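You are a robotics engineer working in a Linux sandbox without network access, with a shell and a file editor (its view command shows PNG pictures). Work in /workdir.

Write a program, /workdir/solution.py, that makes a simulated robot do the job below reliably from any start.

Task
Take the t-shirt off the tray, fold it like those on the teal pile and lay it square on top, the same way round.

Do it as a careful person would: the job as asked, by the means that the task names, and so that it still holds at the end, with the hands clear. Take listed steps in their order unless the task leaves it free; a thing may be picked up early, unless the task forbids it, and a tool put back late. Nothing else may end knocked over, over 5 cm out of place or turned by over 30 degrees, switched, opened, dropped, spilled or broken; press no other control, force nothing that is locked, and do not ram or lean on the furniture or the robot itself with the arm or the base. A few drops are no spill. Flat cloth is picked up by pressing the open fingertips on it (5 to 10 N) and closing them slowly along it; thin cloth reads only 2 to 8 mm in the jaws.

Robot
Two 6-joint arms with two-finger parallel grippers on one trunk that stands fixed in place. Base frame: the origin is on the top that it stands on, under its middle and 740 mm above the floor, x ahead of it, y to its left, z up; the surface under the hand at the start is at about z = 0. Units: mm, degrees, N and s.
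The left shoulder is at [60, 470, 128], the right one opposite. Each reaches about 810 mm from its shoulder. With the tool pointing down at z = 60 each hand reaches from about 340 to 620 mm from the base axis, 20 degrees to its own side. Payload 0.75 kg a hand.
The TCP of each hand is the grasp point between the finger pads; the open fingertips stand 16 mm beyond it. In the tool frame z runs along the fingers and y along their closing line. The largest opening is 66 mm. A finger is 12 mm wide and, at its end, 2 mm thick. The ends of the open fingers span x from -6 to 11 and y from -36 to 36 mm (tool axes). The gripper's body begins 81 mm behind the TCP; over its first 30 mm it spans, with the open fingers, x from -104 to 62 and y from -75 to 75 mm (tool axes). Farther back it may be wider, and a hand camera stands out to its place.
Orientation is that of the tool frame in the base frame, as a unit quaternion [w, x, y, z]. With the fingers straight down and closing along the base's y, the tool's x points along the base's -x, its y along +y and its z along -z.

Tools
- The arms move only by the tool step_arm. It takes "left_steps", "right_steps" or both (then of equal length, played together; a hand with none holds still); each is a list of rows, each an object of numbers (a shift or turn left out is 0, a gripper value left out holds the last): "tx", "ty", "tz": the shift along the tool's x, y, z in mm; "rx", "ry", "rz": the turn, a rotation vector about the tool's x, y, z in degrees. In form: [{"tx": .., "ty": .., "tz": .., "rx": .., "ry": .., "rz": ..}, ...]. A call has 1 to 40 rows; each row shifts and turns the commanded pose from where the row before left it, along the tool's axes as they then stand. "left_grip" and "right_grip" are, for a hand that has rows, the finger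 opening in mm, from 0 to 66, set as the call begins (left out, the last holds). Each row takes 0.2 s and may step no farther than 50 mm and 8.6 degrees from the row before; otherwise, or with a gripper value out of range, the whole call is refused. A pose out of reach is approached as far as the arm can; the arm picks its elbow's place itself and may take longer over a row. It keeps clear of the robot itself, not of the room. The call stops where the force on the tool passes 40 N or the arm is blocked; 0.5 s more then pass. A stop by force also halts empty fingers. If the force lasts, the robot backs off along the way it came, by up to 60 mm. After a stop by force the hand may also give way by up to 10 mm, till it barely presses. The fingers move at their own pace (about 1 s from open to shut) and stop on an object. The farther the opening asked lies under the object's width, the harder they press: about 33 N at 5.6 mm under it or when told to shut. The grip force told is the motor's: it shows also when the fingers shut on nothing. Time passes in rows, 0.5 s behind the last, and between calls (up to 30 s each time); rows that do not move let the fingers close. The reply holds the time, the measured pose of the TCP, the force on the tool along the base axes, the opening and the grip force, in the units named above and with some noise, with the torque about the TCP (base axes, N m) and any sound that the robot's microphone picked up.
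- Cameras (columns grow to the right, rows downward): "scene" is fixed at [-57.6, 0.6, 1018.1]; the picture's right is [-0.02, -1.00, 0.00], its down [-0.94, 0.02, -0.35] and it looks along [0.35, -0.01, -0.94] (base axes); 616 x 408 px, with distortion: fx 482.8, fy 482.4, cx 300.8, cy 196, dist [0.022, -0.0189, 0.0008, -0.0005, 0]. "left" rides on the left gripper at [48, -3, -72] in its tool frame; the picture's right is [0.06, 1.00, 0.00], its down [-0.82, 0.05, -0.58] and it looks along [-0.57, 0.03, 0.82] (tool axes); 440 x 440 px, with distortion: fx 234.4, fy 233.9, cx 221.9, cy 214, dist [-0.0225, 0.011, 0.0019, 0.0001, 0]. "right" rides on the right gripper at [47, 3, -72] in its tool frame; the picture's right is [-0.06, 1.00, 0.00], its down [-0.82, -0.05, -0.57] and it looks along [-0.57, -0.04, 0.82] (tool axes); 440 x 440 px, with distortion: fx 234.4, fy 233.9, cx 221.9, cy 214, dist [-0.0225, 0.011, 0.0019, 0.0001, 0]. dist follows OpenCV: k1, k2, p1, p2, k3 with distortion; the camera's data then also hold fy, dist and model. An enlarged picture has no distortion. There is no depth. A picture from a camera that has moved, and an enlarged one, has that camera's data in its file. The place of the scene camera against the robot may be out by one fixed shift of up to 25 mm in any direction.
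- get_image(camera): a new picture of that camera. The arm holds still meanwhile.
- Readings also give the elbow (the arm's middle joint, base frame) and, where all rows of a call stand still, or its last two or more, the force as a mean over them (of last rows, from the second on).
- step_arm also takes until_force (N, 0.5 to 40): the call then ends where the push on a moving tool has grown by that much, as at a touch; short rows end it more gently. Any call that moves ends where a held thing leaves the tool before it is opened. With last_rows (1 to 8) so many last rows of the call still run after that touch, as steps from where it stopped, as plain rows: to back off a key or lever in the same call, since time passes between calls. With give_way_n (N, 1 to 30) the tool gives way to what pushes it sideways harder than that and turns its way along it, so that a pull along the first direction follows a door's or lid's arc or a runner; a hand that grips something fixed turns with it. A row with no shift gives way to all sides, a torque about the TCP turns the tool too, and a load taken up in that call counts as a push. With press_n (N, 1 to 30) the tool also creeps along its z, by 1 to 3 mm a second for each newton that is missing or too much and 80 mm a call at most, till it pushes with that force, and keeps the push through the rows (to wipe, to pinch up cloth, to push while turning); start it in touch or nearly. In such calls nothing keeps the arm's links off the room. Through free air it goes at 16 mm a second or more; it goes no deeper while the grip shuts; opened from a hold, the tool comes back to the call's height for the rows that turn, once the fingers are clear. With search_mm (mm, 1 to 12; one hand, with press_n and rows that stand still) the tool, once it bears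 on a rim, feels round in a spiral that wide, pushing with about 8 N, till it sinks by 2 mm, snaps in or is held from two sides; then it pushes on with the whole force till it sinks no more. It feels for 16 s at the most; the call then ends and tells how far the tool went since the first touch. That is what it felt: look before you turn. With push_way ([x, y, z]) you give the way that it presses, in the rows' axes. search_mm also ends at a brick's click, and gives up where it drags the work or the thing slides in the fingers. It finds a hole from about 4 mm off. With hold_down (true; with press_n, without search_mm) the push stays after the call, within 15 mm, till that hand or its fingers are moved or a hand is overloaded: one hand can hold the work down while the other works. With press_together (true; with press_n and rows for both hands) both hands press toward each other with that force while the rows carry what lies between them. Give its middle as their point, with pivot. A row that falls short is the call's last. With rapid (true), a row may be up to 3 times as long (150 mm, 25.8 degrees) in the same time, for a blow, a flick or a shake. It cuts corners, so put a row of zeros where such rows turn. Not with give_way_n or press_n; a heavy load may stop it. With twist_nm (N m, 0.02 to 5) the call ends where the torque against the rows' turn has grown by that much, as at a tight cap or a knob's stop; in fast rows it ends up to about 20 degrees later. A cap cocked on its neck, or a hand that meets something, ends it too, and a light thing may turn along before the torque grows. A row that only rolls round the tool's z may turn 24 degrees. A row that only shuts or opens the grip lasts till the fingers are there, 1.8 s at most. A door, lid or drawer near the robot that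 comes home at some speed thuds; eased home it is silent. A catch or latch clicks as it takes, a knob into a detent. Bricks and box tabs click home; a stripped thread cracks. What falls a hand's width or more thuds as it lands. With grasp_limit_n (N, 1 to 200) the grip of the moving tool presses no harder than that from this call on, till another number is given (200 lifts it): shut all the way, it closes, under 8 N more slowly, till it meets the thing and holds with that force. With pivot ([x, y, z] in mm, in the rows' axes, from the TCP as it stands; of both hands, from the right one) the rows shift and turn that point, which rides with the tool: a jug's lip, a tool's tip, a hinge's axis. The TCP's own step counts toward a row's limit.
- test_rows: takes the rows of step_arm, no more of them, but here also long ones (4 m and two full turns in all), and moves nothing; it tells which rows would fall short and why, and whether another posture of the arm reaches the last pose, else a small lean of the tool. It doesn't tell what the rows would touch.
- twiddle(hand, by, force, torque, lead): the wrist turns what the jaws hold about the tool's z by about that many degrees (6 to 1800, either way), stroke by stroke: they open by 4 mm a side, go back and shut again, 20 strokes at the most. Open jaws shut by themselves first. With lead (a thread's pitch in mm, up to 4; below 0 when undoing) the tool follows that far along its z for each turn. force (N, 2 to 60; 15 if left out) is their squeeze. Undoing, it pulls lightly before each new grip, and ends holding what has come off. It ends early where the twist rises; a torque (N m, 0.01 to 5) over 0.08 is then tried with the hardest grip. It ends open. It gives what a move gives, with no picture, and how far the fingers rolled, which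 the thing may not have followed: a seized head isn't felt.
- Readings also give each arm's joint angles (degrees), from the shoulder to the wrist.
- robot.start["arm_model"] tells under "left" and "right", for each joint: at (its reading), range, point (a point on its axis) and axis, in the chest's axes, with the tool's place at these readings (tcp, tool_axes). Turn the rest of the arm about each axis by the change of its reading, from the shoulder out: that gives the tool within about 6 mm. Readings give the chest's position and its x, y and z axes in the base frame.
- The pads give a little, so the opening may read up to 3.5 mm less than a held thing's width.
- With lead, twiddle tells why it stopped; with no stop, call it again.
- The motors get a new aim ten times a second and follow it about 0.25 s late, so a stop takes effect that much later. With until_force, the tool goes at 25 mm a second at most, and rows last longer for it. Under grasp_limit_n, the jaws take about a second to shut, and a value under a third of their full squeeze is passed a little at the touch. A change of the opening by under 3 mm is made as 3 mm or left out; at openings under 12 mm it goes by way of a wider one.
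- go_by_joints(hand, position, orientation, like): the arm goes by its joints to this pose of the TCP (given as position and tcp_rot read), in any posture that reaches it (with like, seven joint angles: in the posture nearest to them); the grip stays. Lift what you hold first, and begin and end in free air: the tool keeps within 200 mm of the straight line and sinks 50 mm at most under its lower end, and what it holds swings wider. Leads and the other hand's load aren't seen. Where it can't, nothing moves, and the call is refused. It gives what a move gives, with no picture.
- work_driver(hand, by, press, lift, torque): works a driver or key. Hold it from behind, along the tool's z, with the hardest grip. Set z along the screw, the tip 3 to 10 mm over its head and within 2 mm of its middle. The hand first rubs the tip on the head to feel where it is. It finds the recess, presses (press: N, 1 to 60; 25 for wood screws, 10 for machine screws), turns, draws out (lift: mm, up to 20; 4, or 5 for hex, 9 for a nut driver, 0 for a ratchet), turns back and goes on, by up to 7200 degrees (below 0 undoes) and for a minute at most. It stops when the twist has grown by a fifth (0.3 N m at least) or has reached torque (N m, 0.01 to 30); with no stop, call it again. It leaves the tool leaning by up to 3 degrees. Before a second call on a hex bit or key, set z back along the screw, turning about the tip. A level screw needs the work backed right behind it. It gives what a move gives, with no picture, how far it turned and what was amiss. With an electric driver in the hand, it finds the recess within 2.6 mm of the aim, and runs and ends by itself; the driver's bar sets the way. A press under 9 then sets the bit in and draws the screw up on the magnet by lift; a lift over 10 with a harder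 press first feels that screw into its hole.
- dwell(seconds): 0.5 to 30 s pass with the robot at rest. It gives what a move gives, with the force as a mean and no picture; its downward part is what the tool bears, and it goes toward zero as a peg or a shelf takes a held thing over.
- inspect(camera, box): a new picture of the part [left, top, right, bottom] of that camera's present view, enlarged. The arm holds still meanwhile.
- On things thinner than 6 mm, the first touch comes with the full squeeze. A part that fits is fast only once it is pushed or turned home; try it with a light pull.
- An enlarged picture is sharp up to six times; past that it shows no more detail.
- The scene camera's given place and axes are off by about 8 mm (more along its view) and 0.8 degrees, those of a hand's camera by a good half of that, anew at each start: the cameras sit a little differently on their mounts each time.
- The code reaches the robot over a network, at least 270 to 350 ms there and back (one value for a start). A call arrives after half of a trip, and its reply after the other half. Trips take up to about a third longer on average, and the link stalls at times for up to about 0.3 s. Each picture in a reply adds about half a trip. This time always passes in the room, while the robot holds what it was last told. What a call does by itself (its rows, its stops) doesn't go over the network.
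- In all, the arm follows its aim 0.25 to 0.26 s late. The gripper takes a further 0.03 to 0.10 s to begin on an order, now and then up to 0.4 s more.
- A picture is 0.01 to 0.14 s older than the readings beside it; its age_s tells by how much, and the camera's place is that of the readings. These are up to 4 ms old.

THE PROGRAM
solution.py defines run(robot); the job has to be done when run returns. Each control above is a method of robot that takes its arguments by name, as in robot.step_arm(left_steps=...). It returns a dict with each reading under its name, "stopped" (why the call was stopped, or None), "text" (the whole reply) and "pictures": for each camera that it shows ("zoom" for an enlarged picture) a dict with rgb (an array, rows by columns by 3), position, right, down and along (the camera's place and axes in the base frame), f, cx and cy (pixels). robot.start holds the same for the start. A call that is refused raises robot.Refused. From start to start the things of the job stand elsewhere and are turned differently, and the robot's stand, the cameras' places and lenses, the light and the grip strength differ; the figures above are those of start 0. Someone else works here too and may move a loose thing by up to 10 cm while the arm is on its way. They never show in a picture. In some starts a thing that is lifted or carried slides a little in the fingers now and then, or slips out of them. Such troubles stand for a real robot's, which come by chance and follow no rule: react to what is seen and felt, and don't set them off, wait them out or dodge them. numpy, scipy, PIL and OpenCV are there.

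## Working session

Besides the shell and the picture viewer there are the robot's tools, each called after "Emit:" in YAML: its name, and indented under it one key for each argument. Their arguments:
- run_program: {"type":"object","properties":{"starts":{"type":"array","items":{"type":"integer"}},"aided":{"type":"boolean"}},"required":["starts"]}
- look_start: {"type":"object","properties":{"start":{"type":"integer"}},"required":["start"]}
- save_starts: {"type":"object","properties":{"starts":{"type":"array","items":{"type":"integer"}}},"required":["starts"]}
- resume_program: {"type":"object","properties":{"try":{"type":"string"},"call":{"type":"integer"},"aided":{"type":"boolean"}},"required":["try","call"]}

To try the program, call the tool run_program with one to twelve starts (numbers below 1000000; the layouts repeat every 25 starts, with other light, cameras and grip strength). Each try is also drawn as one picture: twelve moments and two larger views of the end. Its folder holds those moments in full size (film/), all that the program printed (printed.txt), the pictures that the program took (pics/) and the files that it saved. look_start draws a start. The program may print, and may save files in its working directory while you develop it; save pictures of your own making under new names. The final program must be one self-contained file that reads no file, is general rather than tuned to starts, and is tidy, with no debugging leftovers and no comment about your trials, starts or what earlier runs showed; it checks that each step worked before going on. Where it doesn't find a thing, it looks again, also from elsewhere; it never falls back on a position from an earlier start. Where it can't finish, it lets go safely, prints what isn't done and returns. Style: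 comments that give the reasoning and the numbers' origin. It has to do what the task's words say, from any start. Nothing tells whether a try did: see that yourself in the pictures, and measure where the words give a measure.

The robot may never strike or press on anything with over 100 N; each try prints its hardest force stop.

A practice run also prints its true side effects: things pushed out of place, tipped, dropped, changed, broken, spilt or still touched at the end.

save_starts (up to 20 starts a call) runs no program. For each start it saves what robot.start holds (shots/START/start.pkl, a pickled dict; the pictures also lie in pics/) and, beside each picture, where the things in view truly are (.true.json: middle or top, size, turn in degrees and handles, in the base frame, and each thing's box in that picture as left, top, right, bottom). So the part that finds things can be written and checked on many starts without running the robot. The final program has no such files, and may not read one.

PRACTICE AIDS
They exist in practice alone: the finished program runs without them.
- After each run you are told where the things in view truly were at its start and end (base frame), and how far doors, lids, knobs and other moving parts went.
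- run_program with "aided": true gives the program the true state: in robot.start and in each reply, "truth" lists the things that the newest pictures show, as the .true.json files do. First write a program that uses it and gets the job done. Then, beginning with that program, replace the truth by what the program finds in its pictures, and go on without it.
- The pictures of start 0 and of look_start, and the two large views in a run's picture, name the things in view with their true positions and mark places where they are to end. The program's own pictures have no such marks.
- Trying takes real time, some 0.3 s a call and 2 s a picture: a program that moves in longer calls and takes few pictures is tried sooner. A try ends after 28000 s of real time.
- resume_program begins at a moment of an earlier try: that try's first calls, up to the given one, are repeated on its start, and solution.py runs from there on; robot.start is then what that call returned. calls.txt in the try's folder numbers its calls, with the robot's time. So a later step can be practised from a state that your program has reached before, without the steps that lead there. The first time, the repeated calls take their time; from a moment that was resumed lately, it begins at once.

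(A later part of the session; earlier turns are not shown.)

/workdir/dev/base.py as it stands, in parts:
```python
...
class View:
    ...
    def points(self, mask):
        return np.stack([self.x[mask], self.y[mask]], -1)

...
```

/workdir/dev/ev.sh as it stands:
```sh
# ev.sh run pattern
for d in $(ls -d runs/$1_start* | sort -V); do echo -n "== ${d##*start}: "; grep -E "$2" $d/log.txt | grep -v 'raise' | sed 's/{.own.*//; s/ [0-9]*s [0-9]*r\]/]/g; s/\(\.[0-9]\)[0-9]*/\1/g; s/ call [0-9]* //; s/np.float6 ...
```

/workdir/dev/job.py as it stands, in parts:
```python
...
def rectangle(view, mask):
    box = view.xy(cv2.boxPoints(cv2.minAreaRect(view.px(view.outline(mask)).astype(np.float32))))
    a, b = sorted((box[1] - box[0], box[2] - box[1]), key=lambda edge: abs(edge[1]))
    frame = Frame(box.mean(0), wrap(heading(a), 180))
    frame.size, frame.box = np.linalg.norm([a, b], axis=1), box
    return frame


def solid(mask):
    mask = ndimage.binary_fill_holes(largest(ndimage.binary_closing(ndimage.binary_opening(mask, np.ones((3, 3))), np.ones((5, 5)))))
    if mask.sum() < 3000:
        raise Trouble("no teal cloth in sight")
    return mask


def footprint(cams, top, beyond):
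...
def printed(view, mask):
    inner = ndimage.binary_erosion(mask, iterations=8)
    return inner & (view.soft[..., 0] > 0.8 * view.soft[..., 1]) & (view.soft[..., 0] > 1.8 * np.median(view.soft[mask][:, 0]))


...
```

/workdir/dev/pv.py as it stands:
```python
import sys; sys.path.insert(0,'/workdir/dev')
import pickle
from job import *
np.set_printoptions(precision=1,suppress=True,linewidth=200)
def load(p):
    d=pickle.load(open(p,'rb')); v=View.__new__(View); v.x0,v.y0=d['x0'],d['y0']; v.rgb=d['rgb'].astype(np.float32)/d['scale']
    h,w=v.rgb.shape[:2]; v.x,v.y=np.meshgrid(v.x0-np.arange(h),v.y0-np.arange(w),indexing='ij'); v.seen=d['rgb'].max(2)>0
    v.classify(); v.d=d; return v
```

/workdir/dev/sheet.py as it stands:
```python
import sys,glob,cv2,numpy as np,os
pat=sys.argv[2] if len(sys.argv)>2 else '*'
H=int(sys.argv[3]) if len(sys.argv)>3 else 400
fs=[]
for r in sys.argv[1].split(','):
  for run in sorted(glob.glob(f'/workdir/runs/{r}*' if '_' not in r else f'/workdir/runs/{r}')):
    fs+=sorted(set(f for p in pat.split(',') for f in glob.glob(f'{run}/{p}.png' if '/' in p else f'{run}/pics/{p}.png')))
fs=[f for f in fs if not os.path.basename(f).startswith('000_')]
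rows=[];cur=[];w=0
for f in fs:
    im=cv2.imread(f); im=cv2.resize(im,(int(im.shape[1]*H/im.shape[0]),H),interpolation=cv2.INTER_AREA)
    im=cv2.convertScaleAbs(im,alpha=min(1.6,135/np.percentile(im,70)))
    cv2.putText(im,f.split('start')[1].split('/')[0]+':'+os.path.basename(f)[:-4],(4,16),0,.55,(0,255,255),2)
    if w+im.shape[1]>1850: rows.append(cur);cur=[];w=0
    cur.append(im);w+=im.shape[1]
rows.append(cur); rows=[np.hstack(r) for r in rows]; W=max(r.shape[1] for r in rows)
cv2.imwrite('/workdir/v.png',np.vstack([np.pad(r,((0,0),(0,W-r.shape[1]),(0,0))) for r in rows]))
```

View /workdir/v.png

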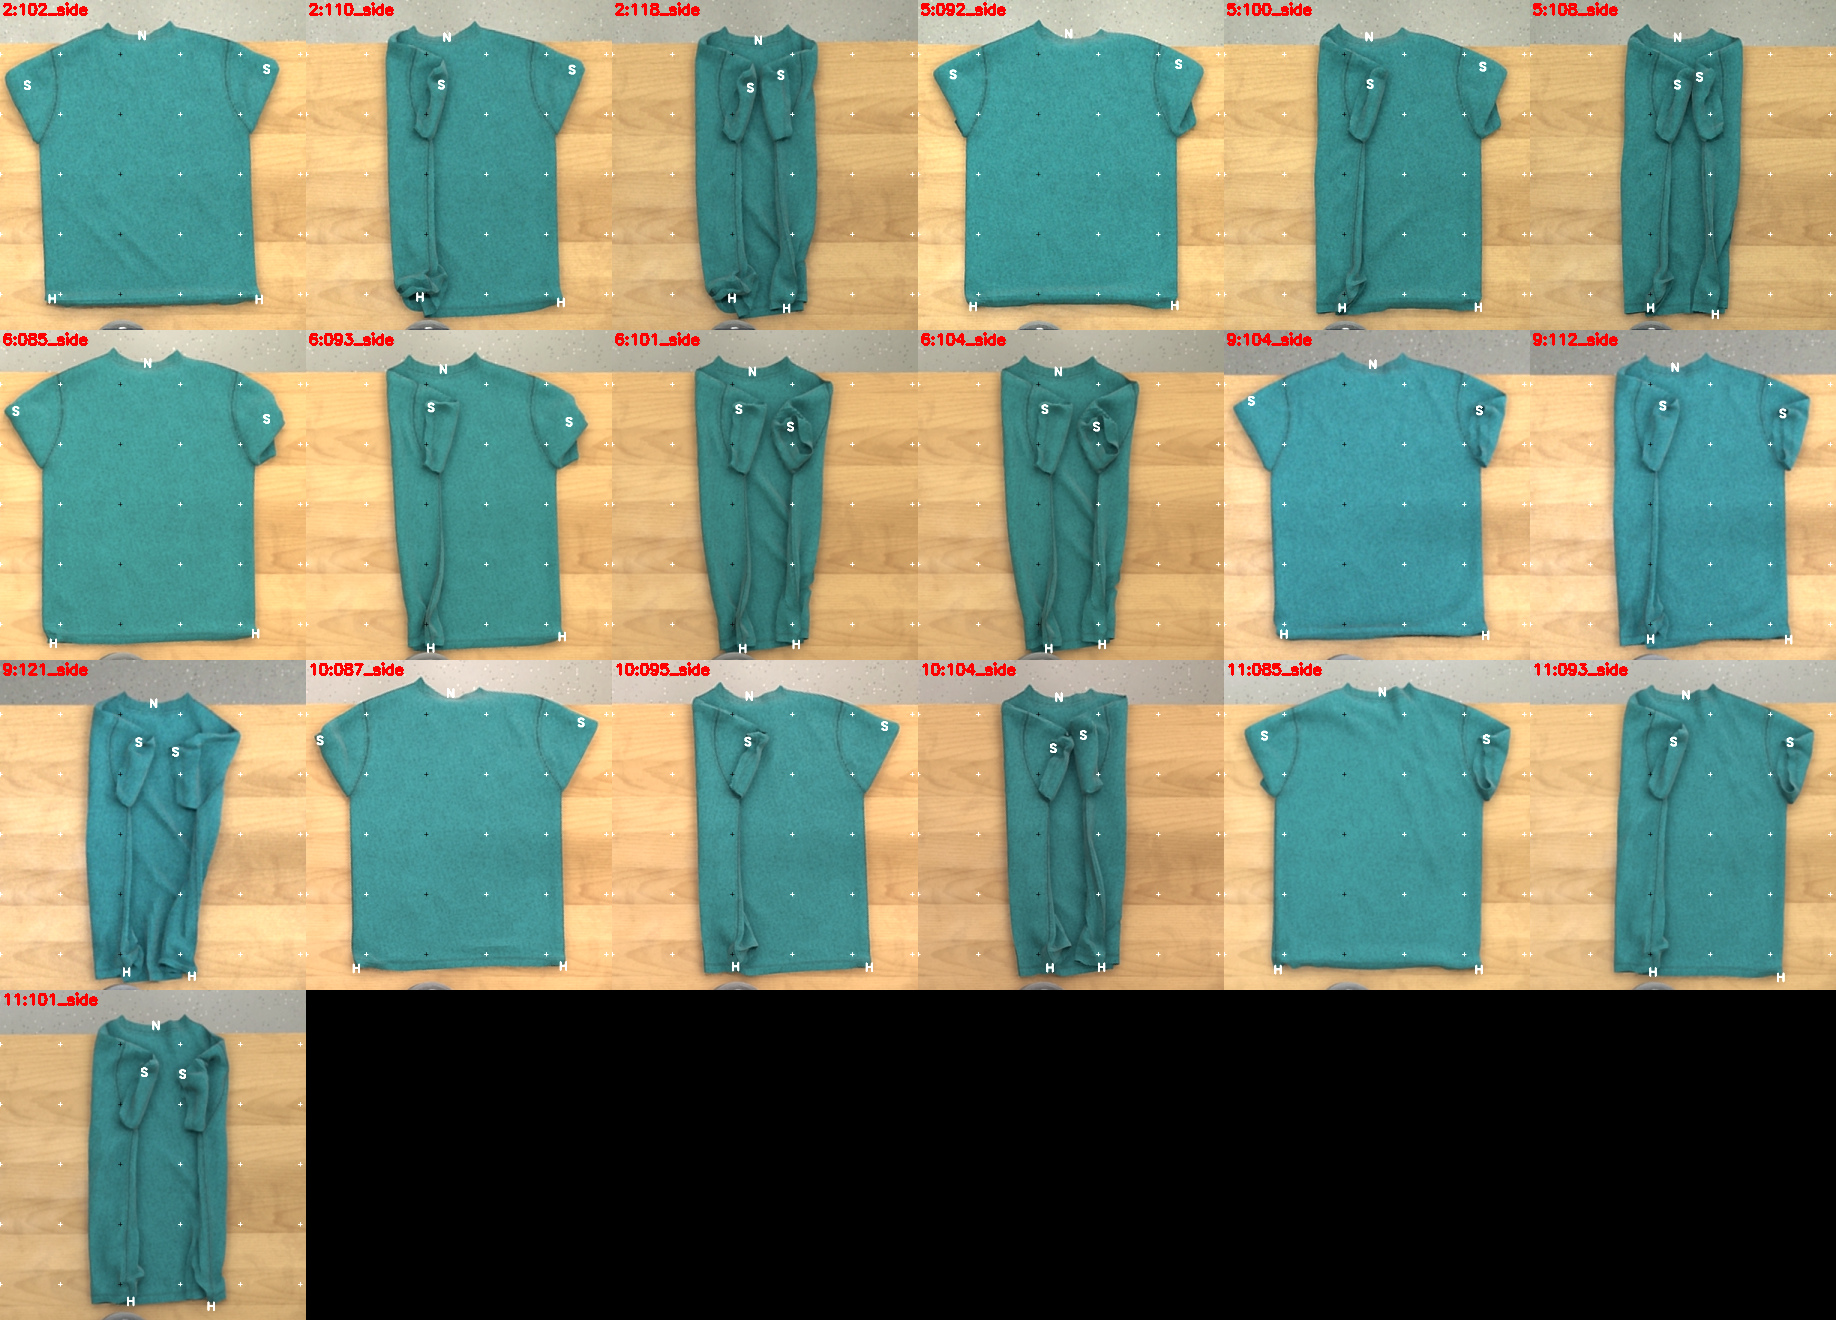

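```bash
cd /workdir; for s in 2 10 5 9 11 82; do echo == $s; grep -A4 "\] hem {" runs/030_start$s/log.txt | sed 's/ [0-9]*s [0-9]*r\]/]/; s/np.float64//g; s/\(\.[0-9]\)[0-9]*/\1/g' | sed -n '1p;4p;5p' | cut -c1-130; done; cd dev; python3 - <<'E'
from pv import *
import glob,job
ims=[]
for k in (2,10,11):
    f=sorted(glob.glob(f'/workdir/runs/030_start{k}/dbg/*footprint.pkl'))[2]; v=load(f); m=solid(v.teal); r=job.rectangle(v,m)
    ink=job.printed(v,m); let=ink&(v.soft[...,2]<.7*v.soft[...,0]); print(k,r.size,r.uv(v.points(ink&~let)).mean(0),(ink&~let).sum(),r.uv(v.points(let)).mean(0),let.sum())
    ims.append(cv2.imread(f[:-3]+'png')[60:420,-340:])
cv2.imwrite('/workdir/v1.png',cv2.resize(np.hstack(ims),None,fx=1.5,fy=1.5))
E
```

```text
== 2
[118] hem {'left': (463.3), 'right': (470.1)}
[121]    l [86.5 24.1  8.4] F[0.3 5.5 9.6] g3.1/27 r [  92.3 -102.6   10.9] F[ 0.9 -3.7  8.2] g6.1/6
[122]    l [500.1  28.4  18.9] F[-8.7  7.3  3.3] g3.1/27 r [ 514.  -105.1   21. ] F[-9.7 -5.3  0.6] g5.9/5
== 10
[104] hem {'left': (473.7), 'right': (474.4)}
[107]    l [88.5 15.6  4.4] F[-0.5  8.   9.3] g35.7/0 r [  89.3 -111.2    6. ] F[ 0.3 -8.   7.8] g36.0/0
[108]    l [88.  12.6  4.6] F[0.  5.8 8.6] g2.9/27 r [  89.  -109.5    5.6] F[ 0.3 -6.6  5.9] g2.6/27
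== 5
[108] hem {'left': (468.0), 'right': (467.7)}
[111]    l [88.2 21.2  7.5] F[-0.8  6.8  8.6] g2.0/33 r [  86.8 -106.5   10.3] F[ 1.3 -5.3  8. ] g8.2/4
[112]    l [499.    6.8  18.6] F[-11.4   7.4   2.2] g2.0/34 r [ 496.6 -122.    23.4] F[-7.8 -5.   3.3] g5.0/29
== 9
[121] hem {'left': (464.3), 'right': (468.2)}
[124]    l [88.3 22.8  6.2] F[-1.   8.2  7.2] g35.8/0 r [  87.7 -106.9    8.6] F[ 1.7 -7.3  7.7] g36.2/0
[125]    l [87.3 21.3  6.3] F[0.5 4.8 9.7] g2.2/32 r [  87.8 -104.8    8. ] F[ 2.  -7.5  8.6] g3.8/24
== 11
[101] hem {'left': (465.8), 'right': (460.2)}
[104]    l [88.6  2.4  5.8] F[0.2 6.7 8.2] g35.6/0 r [  88.5 -127.9    6.4] F[-0.1 -5.5  5.9] g36.0/0
[105]    l [87.8  0.3  5.1] F[-0.1  4.3  8. ] g2.4/25 r [  89.4 -126.7    6.2] F[ 2.1 -6.5  6.1] g4.6/26
== 82
[142] hem {'left': (463.6), 'right': (469.4)}
[145]    l [90.3 19.4  4. ] F[-0.4  7.2  9.4] g35.6/0 r [  83.7 -107.6   10. ] F[ 1.3 -6.9  8.2] g35.5/0
[146]    l [91.1 17.2  4.2] F[-0.6  5.9  8.8] g3.4/5 r [  84.1 -104.5    9.2] F[ 1.2 -5.8  5.5] g6.9/5
2 [242.1 212.3] [60.5  0.1] 3209 [105.4   3.5] 733
10 [240. 209.] [57.8 -1.4] 3754 [103.9  -0.8] 809
11 [237. 209.] [58.7 -3.4] 3536 [100.9   3.6] 618
```

View /workdir/v1.png

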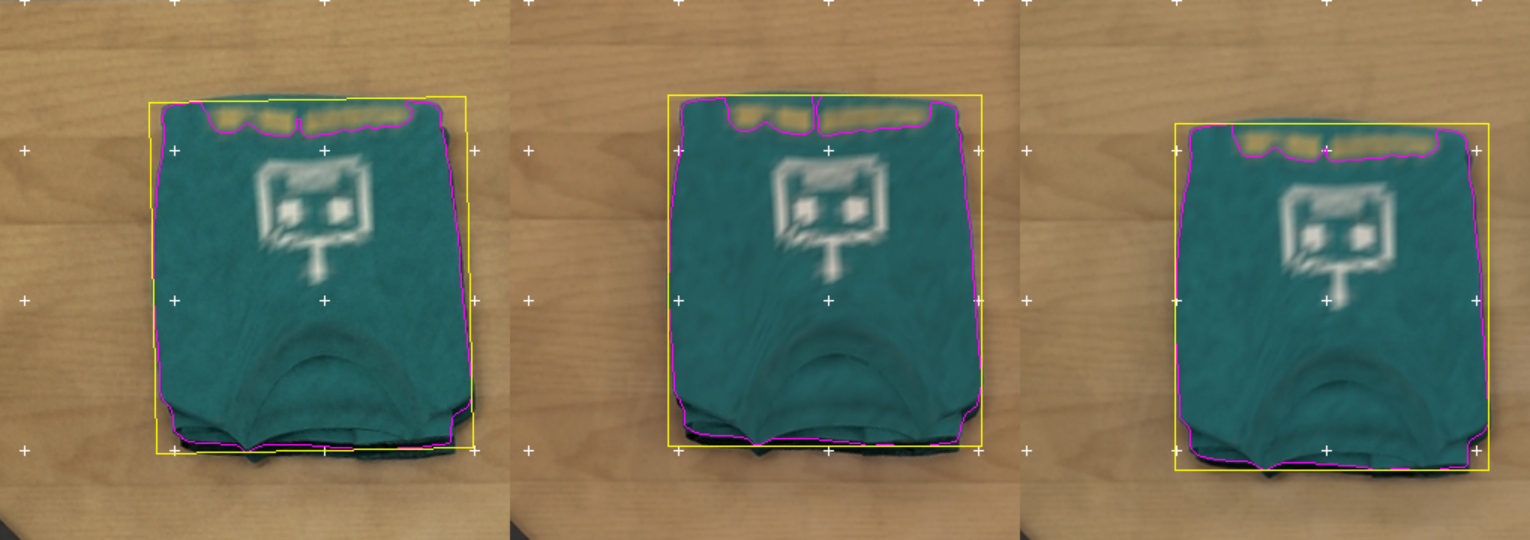

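```bash
cd /workdir; for s in 2 5 9 10 11 82; do echo == $s; grep -E "TP|TS|footprint" runs/030_start$s/log.txt | sed "s/ [0-9]*s [0-9]*r\]/]/; s/\.0\b//g; s/'name': 'teal t-shirt', //; s/'own_corners.*'neck'/N/" | cut -c1-260; done; python3 dev/sheet.py 030_start25 'dbg/*state,dbg/*diag' 200; grep -E "diag|grip\?|TROUBLE|ready" runs/030_start25/log.txt | cut -c1-120
```

```text
== 2
[34] footprint [316.4 585.9] -0.4 [230.1 212.8]
[134] footprint [317. 587.] 0 [230. 214.]
[141] footprint [316.8 208.9] 1.2 [233.8 211. ]
[141] TP [([318, 207, 31], 92), ([307, 204, 10], 91)]
[152] footprint [323.1 205.6] 2 [248.2 209.6]
[152] TS [{'centre': [334, 205, 57], 'corners': [[439, 110, 51], [434, 310, 53], [223, 292, 63], [218, 97, 42]], 'top_z': 84, N: [227, 215, 44]}] [([318, 207, 31], 92), ([307, 204, 10], 91)]
[165] footprint [311.2 581.1] -2.8 [240.6 207.3]
== 5
[34] footprint [320.8 587.1] -1 [229.3 221.2]
[124] footprint [321.2 588.1] -1 [228.4 221.2]
[131] footprint [309.7 195.4] -0.8 [232.7 211.1]
[131] TP [([309, 198, 31], 90), ([302, 196, 10], 90)]
[143] footprint [317.3 191.4] -0.3 [248.4 219.3]
[143] TS [{'centre': [334, 194, 56], 'corners': [[443, 106, 47], [432, 299, 52], [221, 274, 57], [187, 109, 44]], 'top_z': 83, N: [220, 185, 50]}] [([309, 198, 31], 90), ([302, 196, 10], 90)]
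[156] footprint [336.5 591.5] -4.4 [245.6 211.1]
== 9
[34] footprint [315.  588.5] 0 [230. 221.]
[138] footprint [315. 590.] 0 [230. 224.]
[145] footprint [309.3 203.7] 1.5 [236.4 209.8]
[145] TP [([310, 202, 31], 91), ([301, 201, 10], 91)]
[164] footprint [314.5 210.5] 0 [247. 243.]
[164] TS [{'centre': [318, 219, 57], 'corners': [[437, 323, 50], [224, 330, 64], [212, 94, 50], [391, 100, 57]], 'top_z': 82, N: [215, 257, 44]}] [([310, 202, 31], 91), ([301, 201, 10], 91)]
[178] footprint [316.2 603.5] -5.3 [238.1 247. ]
== 10
[34] footprint [320.4 577.7] -0.7 [231.1 211.5]
[121] footprint [319.8 577.7] -0.7 [230.3 211.5]
[128] footprint [320.  202.5] 0 [234. 209.]
[128] TP [([319, 205, 31], 92), ([310, 203, 10], 90)]
[139] footprint [324.8 212.7] -0.8 [242.6 226. ]
[139] TS [{'centre': [331, 209, 57], 'corners': [[439, 111, 56], [442, 308, 54], [223, 312, 46], [216, 102, 45]], 'top_z': 80, N: [211, 221, 43]}] [([319, 205, 31], 92), ([310, 203, 10], 90)]
[152] footprint [324.3 578.5] -5 [238.1 221.5]
== 11
[34] footprint [316. 585.] 0 [234. 216.]
[118] footprint [314.5 585. ] 0 [229. 216.]
[125] footprint [302.5 196.5] 0 [231. 209.]
[125] TP [([302, 198, 31], 90), ([296, 196, 10], 90)]
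[137] footprint [306. 200.] 0 [250. 234.]
[137] TS [{'centre': [307, 202, 57], 'corners': [[414, 308, 63], [188, 301, 54], [199, 96, 52], [408, 86, 54]], 'top_z': 82, N: [183, 211, 43]}] [([302, 198, 31], 90), ([296, 196, 10], 90)]
[150] footprint [326.1 593.5] -4.8 [245.3 222.5]
== 82
[34] footprint [321. 582.] 0 [242. 210.]
[159] footprint [319. 583.] 0 [242. 212.]
[174] footprint [312.1 227. ] 0.5 [235.3 212.7]
[174] TP [([311, 223, 31], 90), ([303, 221, 10], 90)]
[194] footprint [320. 220.] 0 [248. 246.]
[194] TS [{'centre': [319, 224, 56], 'corners': [[438, 320, 60], [207, 321, 46], [189, 134, 44], [406, 124, 53]], 'top_z': 81, N: [202, 240, 43]}] [([303, 221, 10], 90)]
[207] footprint [341.3 563.7] -5.3 [256.5 231.8]
[80 182s 925r] grip? 0.42 0.84 False
[80 182s 925r] diag left sleeves
[175 443s 2185r] grip? 0.4 0.66 False
[175 443s 2185r] diag right sleeves
[215 551s 2591r] grip? 0.29 0.64 False
[215 551s 2591r] diag left sleeves
```

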